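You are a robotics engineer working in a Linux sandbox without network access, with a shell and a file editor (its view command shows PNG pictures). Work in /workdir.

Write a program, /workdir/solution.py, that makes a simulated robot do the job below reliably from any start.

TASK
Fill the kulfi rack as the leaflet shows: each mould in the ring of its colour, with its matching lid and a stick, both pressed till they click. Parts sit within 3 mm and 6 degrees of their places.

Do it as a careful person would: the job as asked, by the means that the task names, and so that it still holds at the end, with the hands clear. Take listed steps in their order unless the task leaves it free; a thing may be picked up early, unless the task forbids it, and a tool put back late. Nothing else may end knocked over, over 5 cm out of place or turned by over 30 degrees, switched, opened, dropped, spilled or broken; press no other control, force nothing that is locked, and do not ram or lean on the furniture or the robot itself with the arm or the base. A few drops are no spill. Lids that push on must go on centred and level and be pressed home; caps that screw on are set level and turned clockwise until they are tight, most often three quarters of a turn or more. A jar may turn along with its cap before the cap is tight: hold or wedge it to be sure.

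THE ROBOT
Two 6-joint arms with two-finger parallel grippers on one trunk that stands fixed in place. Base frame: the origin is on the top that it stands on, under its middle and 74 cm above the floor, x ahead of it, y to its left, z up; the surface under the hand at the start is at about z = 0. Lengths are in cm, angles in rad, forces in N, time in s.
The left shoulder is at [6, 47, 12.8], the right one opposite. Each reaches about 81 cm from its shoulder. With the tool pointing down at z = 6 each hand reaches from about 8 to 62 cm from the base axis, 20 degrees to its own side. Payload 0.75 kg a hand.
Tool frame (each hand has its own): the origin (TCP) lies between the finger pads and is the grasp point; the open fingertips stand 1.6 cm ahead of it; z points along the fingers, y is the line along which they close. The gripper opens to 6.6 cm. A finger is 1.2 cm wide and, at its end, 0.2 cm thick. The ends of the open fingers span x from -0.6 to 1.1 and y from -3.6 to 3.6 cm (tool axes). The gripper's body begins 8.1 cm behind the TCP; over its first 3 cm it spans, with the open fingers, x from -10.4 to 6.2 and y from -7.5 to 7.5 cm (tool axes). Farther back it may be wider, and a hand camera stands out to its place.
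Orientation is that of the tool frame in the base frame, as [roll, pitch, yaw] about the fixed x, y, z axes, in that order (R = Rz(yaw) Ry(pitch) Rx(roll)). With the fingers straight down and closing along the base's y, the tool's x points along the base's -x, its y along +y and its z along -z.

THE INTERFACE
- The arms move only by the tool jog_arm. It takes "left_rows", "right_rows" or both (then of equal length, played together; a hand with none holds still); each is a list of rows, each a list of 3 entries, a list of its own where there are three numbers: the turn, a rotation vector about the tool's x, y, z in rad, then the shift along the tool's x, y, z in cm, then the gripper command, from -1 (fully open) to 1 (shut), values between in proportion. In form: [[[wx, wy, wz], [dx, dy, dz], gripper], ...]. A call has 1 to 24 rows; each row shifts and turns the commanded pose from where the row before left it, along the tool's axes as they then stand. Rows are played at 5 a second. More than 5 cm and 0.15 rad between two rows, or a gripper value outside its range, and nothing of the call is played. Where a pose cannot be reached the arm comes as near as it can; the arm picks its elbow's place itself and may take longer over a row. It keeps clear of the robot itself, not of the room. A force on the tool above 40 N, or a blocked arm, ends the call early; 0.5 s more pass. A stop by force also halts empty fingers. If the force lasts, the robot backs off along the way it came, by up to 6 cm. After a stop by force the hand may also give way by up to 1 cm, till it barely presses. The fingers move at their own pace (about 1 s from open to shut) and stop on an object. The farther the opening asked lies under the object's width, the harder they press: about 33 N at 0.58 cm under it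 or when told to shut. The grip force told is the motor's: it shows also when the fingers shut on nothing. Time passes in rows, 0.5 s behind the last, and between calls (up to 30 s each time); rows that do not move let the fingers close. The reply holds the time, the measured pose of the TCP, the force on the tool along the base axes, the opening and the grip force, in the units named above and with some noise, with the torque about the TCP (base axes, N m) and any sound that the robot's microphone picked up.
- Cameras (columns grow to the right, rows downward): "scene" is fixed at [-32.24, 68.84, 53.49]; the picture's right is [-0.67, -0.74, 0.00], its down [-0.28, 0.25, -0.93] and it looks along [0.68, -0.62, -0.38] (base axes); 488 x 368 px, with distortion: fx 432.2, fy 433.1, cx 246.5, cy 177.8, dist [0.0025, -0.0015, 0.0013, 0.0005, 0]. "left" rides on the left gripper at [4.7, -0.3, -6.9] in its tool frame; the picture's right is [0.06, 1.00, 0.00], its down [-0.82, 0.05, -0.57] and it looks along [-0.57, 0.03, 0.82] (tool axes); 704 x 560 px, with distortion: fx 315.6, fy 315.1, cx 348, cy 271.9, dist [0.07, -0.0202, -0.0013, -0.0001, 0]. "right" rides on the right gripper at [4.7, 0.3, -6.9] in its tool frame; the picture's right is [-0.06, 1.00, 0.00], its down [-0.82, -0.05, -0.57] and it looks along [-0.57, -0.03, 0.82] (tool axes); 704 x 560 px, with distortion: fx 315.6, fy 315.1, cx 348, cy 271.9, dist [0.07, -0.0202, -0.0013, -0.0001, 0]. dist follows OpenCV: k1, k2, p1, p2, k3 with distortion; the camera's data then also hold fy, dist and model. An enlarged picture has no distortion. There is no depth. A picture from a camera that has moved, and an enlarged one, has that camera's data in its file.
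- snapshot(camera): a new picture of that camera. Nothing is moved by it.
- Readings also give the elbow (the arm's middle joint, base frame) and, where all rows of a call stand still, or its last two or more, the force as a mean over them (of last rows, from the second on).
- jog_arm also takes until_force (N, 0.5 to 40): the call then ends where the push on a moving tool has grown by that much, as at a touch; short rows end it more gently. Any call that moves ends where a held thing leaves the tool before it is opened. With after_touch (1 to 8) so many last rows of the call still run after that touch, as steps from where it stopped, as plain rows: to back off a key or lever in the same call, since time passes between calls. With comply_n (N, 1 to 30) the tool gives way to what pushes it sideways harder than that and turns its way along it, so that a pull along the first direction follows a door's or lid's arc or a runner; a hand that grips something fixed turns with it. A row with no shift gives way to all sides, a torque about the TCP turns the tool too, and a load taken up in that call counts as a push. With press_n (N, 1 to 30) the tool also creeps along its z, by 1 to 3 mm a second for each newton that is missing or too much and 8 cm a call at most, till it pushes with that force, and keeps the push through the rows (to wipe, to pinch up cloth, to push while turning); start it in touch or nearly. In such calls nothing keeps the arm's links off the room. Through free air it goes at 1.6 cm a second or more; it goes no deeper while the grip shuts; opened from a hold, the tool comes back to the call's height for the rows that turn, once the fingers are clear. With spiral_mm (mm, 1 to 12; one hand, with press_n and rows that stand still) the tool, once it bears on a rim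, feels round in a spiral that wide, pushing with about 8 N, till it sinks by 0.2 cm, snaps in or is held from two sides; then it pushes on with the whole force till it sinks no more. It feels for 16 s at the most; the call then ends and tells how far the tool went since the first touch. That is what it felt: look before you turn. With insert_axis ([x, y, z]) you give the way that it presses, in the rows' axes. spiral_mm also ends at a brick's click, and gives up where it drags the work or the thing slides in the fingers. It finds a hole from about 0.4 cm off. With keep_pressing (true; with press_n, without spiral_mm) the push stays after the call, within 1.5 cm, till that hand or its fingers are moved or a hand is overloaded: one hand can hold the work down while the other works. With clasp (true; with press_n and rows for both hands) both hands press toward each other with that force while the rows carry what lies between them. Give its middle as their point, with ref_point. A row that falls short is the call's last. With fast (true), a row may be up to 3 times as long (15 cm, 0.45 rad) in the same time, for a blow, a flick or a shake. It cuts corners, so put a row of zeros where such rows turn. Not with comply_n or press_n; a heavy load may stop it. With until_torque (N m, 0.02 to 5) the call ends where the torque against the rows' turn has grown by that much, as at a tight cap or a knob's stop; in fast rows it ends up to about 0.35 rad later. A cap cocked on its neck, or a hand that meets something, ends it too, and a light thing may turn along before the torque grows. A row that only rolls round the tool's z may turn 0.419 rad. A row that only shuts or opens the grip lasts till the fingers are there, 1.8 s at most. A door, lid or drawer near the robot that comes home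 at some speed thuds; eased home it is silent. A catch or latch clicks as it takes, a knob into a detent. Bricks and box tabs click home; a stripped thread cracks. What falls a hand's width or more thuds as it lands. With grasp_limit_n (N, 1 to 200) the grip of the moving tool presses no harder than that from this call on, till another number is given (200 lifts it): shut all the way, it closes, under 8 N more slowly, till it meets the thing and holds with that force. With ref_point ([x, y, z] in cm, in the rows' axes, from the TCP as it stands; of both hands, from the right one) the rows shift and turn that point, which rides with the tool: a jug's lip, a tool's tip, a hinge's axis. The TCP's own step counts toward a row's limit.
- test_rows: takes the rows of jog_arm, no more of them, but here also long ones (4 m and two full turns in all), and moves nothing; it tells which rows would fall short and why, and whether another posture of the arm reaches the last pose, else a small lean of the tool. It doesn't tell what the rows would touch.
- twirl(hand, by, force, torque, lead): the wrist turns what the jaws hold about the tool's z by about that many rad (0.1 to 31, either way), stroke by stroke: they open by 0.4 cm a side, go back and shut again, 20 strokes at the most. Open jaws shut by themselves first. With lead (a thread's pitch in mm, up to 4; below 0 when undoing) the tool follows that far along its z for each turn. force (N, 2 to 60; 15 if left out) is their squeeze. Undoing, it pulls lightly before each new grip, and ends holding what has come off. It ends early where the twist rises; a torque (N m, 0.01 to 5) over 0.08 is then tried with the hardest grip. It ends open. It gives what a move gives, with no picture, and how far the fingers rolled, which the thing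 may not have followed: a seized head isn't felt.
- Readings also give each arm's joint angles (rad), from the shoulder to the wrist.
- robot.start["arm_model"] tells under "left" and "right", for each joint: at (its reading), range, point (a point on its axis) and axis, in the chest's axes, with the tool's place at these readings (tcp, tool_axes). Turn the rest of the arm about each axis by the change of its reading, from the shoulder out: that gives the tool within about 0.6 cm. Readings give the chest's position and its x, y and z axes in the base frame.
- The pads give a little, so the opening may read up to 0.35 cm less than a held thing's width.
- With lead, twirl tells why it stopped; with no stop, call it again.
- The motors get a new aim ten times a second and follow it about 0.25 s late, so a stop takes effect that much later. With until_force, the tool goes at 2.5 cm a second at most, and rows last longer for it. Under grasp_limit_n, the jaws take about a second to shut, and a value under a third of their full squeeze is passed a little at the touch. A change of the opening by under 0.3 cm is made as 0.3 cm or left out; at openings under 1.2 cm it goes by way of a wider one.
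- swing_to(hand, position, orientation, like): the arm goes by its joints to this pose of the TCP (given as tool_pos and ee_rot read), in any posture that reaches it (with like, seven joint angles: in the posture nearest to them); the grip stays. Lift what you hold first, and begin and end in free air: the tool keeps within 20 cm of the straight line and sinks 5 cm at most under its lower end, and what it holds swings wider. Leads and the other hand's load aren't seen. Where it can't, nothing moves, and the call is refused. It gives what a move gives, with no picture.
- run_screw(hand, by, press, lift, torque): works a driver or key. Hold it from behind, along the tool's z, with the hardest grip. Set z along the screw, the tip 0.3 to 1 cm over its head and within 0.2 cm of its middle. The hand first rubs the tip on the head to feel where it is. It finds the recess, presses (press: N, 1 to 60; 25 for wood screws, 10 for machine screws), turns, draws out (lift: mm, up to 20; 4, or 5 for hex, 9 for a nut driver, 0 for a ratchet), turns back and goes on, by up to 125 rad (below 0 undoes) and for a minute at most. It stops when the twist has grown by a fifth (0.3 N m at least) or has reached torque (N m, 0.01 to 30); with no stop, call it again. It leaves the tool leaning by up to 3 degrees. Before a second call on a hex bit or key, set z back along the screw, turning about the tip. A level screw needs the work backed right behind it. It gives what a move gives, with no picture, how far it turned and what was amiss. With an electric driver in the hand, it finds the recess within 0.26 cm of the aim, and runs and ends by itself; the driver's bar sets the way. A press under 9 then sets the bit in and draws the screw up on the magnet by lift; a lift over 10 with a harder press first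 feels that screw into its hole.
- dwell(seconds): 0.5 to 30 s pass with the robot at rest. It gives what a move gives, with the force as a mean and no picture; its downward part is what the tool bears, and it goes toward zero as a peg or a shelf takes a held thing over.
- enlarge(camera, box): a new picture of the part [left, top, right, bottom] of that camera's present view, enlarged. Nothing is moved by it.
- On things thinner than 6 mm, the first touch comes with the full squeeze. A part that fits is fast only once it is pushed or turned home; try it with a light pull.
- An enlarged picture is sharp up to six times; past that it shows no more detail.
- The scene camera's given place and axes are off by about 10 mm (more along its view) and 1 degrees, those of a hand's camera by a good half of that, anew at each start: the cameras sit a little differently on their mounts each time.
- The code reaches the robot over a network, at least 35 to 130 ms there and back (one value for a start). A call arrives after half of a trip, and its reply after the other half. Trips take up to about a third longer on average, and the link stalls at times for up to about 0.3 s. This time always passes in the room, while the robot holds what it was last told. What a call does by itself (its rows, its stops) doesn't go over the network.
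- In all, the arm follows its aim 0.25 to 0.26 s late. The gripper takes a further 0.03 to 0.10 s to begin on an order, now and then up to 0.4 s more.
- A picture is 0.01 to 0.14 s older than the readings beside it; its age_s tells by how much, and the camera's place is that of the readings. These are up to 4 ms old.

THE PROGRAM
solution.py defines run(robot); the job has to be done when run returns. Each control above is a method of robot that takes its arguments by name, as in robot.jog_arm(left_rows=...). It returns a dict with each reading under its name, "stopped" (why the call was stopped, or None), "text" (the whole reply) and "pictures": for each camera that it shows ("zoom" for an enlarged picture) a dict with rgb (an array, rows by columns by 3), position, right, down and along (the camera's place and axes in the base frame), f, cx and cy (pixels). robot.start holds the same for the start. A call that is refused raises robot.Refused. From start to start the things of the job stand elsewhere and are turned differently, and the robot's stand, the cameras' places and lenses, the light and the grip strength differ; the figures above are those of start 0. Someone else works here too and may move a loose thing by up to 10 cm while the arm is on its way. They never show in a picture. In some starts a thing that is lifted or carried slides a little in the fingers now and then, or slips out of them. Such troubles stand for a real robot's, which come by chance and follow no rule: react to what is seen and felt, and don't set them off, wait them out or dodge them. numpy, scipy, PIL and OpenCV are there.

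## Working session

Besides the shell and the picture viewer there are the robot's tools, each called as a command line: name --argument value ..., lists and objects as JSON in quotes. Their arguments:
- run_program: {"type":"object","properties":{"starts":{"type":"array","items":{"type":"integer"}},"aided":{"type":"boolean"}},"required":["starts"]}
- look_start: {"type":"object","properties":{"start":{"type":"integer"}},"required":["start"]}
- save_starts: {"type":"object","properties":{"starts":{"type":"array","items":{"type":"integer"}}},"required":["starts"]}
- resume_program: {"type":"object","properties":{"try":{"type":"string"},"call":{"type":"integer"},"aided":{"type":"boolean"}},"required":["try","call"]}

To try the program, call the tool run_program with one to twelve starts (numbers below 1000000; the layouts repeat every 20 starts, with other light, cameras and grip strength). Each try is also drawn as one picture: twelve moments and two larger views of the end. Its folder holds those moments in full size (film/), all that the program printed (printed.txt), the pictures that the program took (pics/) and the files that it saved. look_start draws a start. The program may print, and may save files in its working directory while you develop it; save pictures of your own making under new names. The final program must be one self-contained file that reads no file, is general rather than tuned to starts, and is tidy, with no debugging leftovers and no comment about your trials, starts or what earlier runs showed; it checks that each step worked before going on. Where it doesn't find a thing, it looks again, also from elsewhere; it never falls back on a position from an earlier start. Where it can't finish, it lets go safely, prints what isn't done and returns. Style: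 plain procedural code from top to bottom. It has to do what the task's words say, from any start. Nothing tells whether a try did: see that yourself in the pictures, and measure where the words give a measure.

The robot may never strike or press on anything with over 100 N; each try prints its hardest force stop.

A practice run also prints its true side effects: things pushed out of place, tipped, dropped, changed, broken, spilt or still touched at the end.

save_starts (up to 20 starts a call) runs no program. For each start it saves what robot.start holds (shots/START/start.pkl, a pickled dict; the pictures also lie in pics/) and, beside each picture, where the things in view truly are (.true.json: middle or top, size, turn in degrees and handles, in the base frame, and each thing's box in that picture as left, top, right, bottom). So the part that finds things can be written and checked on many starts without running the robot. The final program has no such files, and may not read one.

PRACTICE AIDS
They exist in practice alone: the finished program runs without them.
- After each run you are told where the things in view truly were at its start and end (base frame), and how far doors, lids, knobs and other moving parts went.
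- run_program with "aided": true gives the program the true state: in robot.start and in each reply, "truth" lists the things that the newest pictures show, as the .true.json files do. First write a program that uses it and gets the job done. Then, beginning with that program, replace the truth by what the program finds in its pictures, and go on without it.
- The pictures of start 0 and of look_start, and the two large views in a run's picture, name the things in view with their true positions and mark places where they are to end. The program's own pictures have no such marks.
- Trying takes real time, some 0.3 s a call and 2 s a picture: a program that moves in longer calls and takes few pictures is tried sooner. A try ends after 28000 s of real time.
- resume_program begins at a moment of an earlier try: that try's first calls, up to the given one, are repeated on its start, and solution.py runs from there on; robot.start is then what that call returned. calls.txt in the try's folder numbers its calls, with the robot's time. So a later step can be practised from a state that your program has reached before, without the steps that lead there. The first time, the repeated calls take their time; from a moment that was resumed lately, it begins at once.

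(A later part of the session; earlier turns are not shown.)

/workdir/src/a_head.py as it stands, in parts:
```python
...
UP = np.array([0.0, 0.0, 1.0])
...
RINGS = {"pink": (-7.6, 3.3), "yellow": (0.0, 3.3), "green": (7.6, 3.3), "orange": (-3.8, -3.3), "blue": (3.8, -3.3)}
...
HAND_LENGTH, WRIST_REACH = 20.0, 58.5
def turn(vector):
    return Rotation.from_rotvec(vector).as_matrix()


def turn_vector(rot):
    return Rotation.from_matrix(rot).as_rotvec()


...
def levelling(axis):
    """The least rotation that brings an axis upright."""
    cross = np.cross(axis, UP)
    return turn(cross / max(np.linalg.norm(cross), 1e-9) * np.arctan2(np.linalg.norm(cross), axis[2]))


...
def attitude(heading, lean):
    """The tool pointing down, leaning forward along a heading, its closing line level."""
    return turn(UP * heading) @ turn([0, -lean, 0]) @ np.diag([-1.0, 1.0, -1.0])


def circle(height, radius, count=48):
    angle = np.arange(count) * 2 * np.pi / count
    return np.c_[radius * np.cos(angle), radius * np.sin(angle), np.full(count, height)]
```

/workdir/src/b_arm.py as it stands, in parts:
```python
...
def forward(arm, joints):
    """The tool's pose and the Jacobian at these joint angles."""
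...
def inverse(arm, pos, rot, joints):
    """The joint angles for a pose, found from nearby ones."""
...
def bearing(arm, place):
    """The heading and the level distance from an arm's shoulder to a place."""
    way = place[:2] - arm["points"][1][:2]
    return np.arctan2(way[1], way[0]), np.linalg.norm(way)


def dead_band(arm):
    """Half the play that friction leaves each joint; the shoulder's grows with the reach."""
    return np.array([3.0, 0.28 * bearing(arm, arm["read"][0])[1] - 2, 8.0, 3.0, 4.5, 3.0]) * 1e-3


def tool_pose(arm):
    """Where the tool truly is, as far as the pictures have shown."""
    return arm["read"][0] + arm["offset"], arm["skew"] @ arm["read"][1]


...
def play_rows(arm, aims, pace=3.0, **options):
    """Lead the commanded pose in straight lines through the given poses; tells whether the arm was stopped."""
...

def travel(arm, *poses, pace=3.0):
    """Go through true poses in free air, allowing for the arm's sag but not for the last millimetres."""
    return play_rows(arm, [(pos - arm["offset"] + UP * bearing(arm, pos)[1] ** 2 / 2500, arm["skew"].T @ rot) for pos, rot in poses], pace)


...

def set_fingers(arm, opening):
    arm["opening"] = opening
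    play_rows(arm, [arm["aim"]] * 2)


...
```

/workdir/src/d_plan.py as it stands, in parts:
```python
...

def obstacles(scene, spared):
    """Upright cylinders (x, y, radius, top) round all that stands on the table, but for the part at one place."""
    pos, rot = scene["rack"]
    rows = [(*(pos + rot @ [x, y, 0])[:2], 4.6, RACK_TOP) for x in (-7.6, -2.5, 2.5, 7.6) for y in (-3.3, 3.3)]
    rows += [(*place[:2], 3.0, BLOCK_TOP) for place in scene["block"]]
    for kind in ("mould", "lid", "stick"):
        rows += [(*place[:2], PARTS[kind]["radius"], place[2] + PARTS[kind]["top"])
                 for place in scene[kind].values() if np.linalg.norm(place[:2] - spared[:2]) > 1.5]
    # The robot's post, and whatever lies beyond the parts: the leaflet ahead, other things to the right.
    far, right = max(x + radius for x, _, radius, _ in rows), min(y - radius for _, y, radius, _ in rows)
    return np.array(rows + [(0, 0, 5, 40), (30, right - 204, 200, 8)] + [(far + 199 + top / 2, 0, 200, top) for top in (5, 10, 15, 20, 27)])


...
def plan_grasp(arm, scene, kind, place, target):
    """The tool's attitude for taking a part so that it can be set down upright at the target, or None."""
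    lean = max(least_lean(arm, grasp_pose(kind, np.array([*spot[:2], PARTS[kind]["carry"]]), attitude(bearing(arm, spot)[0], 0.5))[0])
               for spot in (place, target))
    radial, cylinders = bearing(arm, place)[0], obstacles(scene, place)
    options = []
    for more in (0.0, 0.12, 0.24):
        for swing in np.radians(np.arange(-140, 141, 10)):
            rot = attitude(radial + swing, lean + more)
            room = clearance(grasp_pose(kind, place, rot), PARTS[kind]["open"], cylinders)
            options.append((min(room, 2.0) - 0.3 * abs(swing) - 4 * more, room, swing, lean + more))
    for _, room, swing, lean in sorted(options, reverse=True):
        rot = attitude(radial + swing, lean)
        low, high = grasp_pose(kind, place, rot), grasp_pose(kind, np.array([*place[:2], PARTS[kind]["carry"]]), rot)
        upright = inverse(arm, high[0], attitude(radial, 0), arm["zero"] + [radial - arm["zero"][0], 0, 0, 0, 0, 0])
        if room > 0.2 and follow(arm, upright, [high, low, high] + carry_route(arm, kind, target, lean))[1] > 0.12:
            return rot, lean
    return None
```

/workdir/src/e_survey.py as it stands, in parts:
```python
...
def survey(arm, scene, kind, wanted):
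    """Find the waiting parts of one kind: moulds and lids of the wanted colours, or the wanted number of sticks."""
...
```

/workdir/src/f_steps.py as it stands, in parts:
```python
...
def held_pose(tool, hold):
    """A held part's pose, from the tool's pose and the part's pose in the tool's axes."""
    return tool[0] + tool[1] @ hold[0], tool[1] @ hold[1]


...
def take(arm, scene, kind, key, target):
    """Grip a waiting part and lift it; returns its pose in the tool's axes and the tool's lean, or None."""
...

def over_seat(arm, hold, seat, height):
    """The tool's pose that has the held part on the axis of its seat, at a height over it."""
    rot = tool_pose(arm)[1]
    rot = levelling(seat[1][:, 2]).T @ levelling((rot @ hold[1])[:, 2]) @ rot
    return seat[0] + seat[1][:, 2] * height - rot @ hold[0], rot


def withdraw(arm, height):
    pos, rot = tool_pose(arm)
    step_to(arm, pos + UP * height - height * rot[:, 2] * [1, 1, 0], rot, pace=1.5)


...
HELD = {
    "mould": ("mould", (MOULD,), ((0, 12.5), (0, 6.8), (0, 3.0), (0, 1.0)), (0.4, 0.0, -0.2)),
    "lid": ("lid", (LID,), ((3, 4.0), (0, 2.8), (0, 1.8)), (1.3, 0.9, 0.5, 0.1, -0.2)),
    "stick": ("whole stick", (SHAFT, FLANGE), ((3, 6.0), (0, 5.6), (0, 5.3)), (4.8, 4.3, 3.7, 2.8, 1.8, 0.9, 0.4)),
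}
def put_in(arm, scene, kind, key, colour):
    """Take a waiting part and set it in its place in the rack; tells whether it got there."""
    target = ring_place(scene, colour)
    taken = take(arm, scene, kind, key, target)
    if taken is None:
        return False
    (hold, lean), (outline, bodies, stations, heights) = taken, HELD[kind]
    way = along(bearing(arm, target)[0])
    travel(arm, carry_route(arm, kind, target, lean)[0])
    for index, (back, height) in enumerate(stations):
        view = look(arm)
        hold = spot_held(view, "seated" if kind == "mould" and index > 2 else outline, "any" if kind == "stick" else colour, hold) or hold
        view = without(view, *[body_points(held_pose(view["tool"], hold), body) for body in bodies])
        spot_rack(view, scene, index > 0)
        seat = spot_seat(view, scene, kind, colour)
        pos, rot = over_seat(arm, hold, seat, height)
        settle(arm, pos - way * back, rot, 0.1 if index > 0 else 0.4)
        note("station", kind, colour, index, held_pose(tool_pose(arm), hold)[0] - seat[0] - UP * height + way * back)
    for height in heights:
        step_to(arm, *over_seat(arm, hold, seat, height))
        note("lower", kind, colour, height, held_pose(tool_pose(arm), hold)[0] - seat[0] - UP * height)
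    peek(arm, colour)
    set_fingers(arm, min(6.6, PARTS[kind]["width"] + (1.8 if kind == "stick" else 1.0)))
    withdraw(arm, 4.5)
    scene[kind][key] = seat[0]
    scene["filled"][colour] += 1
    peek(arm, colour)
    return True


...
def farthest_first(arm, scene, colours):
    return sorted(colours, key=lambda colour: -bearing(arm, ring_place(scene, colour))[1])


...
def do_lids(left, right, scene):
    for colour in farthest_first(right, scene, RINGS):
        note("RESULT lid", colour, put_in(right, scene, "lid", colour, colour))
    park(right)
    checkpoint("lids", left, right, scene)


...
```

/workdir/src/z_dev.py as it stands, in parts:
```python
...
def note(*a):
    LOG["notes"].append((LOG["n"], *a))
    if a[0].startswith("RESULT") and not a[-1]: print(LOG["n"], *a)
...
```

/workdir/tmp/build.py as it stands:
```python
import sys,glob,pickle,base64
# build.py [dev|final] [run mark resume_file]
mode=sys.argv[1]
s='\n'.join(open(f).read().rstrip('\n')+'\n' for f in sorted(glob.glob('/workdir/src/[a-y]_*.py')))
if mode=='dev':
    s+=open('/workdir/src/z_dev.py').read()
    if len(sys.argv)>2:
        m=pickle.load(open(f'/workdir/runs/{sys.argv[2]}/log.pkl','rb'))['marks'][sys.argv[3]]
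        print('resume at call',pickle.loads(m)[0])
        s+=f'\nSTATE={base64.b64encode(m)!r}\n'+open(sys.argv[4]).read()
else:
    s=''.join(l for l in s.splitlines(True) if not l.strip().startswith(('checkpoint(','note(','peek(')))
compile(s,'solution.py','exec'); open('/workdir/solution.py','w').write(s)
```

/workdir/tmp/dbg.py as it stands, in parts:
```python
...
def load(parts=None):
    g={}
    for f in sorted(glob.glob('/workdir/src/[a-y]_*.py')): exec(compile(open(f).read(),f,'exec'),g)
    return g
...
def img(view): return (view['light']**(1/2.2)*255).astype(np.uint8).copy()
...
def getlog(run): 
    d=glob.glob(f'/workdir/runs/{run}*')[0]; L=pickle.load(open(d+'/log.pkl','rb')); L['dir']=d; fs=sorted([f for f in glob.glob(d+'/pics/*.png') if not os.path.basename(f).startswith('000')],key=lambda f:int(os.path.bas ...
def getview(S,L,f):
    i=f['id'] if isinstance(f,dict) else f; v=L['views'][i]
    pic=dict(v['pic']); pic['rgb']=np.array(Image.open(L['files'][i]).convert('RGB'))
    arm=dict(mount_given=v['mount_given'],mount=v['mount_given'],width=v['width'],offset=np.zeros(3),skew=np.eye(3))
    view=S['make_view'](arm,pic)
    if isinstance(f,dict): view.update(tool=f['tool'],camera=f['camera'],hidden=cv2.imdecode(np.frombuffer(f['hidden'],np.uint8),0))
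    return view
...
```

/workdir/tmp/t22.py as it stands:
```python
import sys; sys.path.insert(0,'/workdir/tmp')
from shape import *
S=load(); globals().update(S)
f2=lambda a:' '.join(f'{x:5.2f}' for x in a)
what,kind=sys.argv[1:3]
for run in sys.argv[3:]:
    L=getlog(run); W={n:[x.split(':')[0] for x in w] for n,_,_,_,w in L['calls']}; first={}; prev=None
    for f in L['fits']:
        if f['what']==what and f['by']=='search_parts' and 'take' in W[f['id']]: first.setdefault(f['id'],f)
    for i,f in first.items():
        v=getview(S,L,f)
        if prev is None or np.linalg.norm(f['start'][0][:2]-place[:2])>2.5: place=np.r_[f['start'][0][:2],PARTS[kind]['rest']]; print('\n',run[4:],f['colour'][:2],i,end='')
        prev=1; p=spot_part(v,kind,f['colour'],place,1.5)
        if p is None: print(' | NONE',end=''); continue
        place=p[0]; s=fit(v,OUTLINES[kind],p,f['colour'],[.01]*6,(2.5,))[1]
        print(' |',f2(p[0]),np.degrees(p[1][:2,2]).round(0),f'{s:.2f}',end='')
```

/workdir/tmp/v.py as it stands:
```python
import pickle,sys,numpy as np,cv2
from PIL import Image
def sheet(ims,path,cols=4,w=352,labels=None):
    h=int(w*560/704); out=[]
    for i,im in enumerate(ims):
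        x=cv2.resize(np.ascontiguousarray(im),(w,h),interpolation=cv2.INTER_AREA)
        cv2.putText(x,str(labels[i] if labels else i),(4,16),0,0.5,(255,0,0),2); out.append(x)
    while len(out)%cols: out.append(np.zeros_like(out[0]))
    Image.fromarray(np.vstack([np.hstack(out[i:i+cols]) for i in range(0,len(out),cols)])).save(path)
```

```bash
cd /workdir && python3 tmp/t22.py lid_contours lid 018_start1 018_start0| grep ye; echo; cat > tmp/crop.py <<'E'
import sys; sys.path.insert(0,'/workdir/tmp')
from dbg import *
S=load(); ims=[]; labs=[]
what=sys.argv[1]; half=int(sys.argv[2])
for a in sys.argv[3:]:
    run,ids=a.split(':'); L=getlog(run)
    for i in map(int,ids.split(',')):
        fs=[f for f in L['fits'] if f['id']==i and f['what'].startswith(what)]; f=max(fs,key=lambda f:f['support']); v=getview(S,L,f); im=img(v)
        cs=S[f['what']](v,f['pose'],f['colour']); U=S['project'](v,np.vstack([c[0] for c in cs])); u=np.clip((U.min(0)+U.max(0))/2,[half,half*.8],[704-half,560-half*.8]).astype(int)
        k=3; im=cv2.resize(im,None,fx=k,fy=k,interpolation=cv2.INTER_CUBIC)
        for P,n,c in cs:
            if len(P):
                U=S['project'](v,P); d,ok=S['find_edges'](v,c,U,n,2.5,2.0); vis=S['visible'](v,U)
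                for p,o,dd,vv in zip(U,ok,d,vis):
                    if vv: cv2.circle(im,(int(p[0]*k+1),int(p[1]*k+1)),2,(0,255,255) if o and abs(dd)<1 else (255,0,0),-1)
        h2=int(half*.8); ims.append(im[(u[1]-h2)*k:(u[1]+h2)*k,(u[0]-half)*k:(u[0]+half)*k]); labs.append(f"{run[4:]} {i} {f['support']:.2f}")
sheet(ims,'/workdir/tmp/a.png',cols=min(4,len(ims)),w=470,labels=labs)
E
python3 tmp/crop.py stick 150 018_start14:501,539,574,711,770 018_start9:569 018_start1:504,724
```

```text
 start1 ye 266 | 26.15 -9.71 -0.02 [-1. -0.] 0.88 | 26.20 -9.64  0.03 [-1.  0.] 0.87 | 26.21 -9.64  0.07 [-1.  0.] 0.85
 start0 ye 303 | 19.99 -19.89  0.27 [ 1. -3.] 0.75 | 20.00 -19.90  0.29 [ 1. -2.] 0.69 | 20.03 -19.90  0.31 [ 1. -1.] 0.64
```

View /workdir/tmp/a.png

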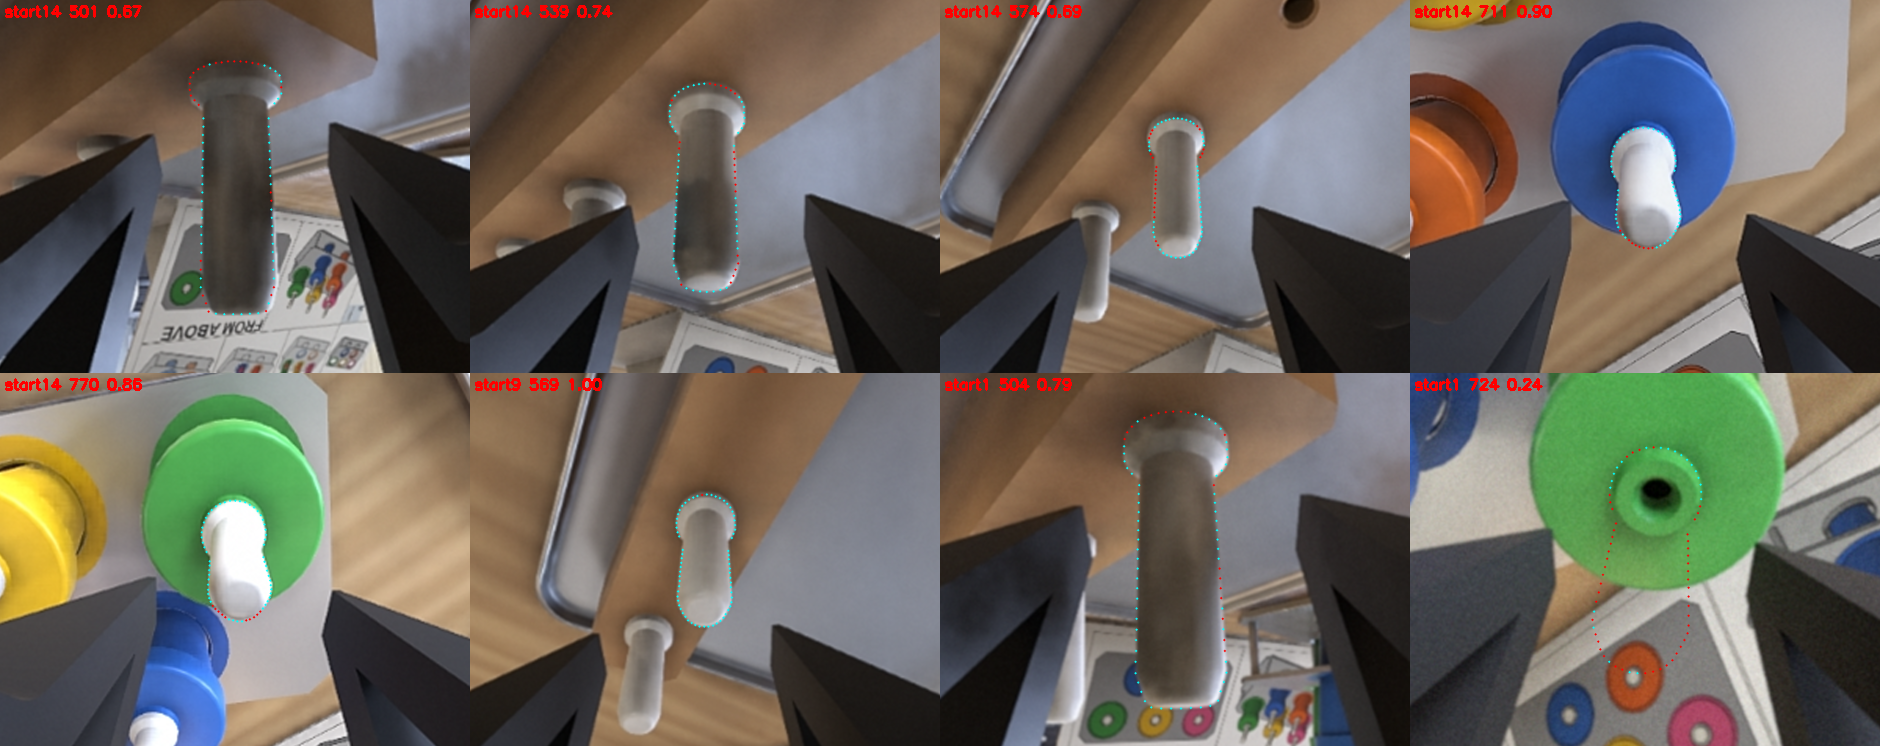

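```bash
cd /workdir && python3 - <<'E'
def sub(path,a,b,cnt=1):
    s=open(path).read(); assert s.count(a)>=1,(path,a); open(path,'w').write(s.replace(a,b,cnt))
s=open('src/b_arm.py').read()
i,j=s.index('def travel('),s.index('def set_fingers(')
s=s[:i]+'''def sag(arm, place):
    return bearing(arm, place)[1] ** 2 / 2500


def travel(arm, *poses, pace=3.0):
    """Go through true poses in free air, allowing for the arm's sag but not for the last millimetres."""
    return play_rows(arm, [(pos - arm["offset"] + UP * sag(arm, pos), arm["skew"].T @ rot) for pos, rot in poses], pace)


def step_to(arm, pos, rot, pace=1.0):
    """A short move to a true pose, with each joint led across its dead band; tells whether the tool met something.

    The shoulder sticks and jumps, so it is not turned back for a trifle: the other joints keep the tool over its place.
    """
    band, (at, facing) = dead_band(arm), arm["read"]
    pos, rot = pos - arm["offset"], arm["skew"].T @ rot
    change = inverse(arm, pos, rot, arm["joints"]) - arm["joints"]
    if change[1] * arm["play"][1] < 0 and abs(change[1]) < 0.5 * band[1]:
        jacobian = forward(arm, arm["joints"])[2] * np.array([1, 1, 0.3, 8, 8, 8])[:, None]
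        change = np.insert(np.linalg.lstsq(np.delete(jacobian, 1, 1), jacobian @ change, rcond=None)[0], 1, 0)
        pos, rot, _ = forward(arm, arm["joints"] + change)
    lead = forward(arm, arm["joints"] + change)[2] @ ((band * np.sign(change) - arm["play"]) * np.clip(np.abs(change) / 0.002 - 0.3, 0, 1))
    lag = np.clip(arm["aim"][0] - at, [-0.7, -0.7, -0.4], [0.7, 0.7, 2 * sag(arm, at) + 0.6])
    stopped = play_rows(arm, [(pos + lag + lead[:3], turn(lead[3:]) @ rot @ facing.T @ arm["aim"][1])], pace)
    return stopped or arm["force"][2] > 11


def settle(arm, pos, rot, within=0.08, tries=5):
    """Step to a true pose till the readings agree with it; the height may be off by more, the farther the arm reaches."""
    for _ in range(tries):
        touched = step_to(arm, pos, rot)
        at, facing = tool_pose(arm)
        level = abs(at[2] - pos[2]) < within + sag(arm, pos) / 5
        if touched or (level and np.linalg.norm((at - pos)[:2]) < within and np.linalg.norm(turn_vector(facing.T @ rot)) < 0.02):
            break


'''+s[j:]
open('src/b_arm.py','w').write(s)
sub('src/d_plan.py','''def obstacles(scene''','''def wrist_distance(arm, pose):
    """How far from the shoulder the wrist must be for a true pose of the tool."""
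    return np.linalg.norm(pose[0] - arm["offset"] - HAND_LENGTH * arm["skew"].T @ pose[1][:, 2] - arm["points"][1])


def obstacles(scene''')
sub('src/d_plan.py','''    for more in (0.0, 0.12, 0.24):
        for swing''','''    for more, cost in ((0.0, 0.25 * (lean > 0)), (0.06, 0.1), (0.14, 0.5), (0.24, 1.0)):
        for swing''')
sub('src/d_plan.py','- 0.3 * abs(swing) - 4 * more,','- 0.3 * abs(swing) - cost,')
s=open('src/f_steps.py').read()
i,j=s.index('def over_seat('),s.index('def withdraw(')
s=s[:i]+'''def over_seat(arm, kind, hold, seat, height):
    """The tool's pose that has the held part on the axis of its seat, at a height over it.

    Where that is out of reach, the part leans as little as need be and only its lower end is on the axis.
    """
    rot, foot = tool_pose(arm)[1], HELD[kind][1][0][0][0]
    rot = levelling(seat[1][:, 2]).T @ levelling((rot @ hold[1])[:, 2]) @ rot
    for lean in np.arange(0, 0.25, 0.01):
        facing = turn(-rot[:, 1] * lean) @ rot
        pose = seat[0] + seat[1][:, 2] * (height + foot) - facing @ (hold[0] + hold[1][:, 2] * foot), facing
        if wrist_distance(arm, pose) < WRIST_REACH + 1.3:
            break
    return pose


'''+s[j:]
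s=s.replace('over_seat(arm, hold,','over_seat(arm, kind, hold,')
s=s.replace('''        step_to(arm, *over_seat(arm, kind, hold, seat, height))
        note("lower", kind, colour, height, held_pose(tool_pose(arm), hold)[0] - seat[0] - UP * height)
''','''        touched = step_to(arm, *over_seat(arm, kind, hold, seat, height))
        note("lower", kind, colour, height, held_pose(tool_pose(arm), hold)[0] - seat[0] - UP * height)
        if touched:
            break
''')
s=s.replace('''    taken = take(arm, scene, kind, key, target)
    if taken is None:
        return False
''','''    taken = take(arm, scene, kind, key, target)
    if taken is None:
        note("RESULT take", kind, colour, False)
        if kind != "stick":
            survey(arm, scene, kind, [colour])
        taken = take(arm, scene, kind, key, target)
    if taken is None:
        return False
''')
s=s.replace('''    for colour in farthest_first(right, scene, RINGS):
        note("RESULT lid",''','''    for colour in farthest_first(right, scene, RINGS):
        note("RESULT lid",''')
open('src/f_steps.py','w').write(s)
E
python3 - <<'E'
import sys; sys.path.insert(0,'/workdir/tmp')
from dbg import *
S=load(); globals().update(S)
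r=attitude(0.3,0.2); print(np.allclose(turn(-r[:,1]*0.1)@r,attitude(0.3,0.3)))
E
python3 tmp/t3.py | grep -c NONE; python3 tmp/build.py dev
```

```text
True
1
```

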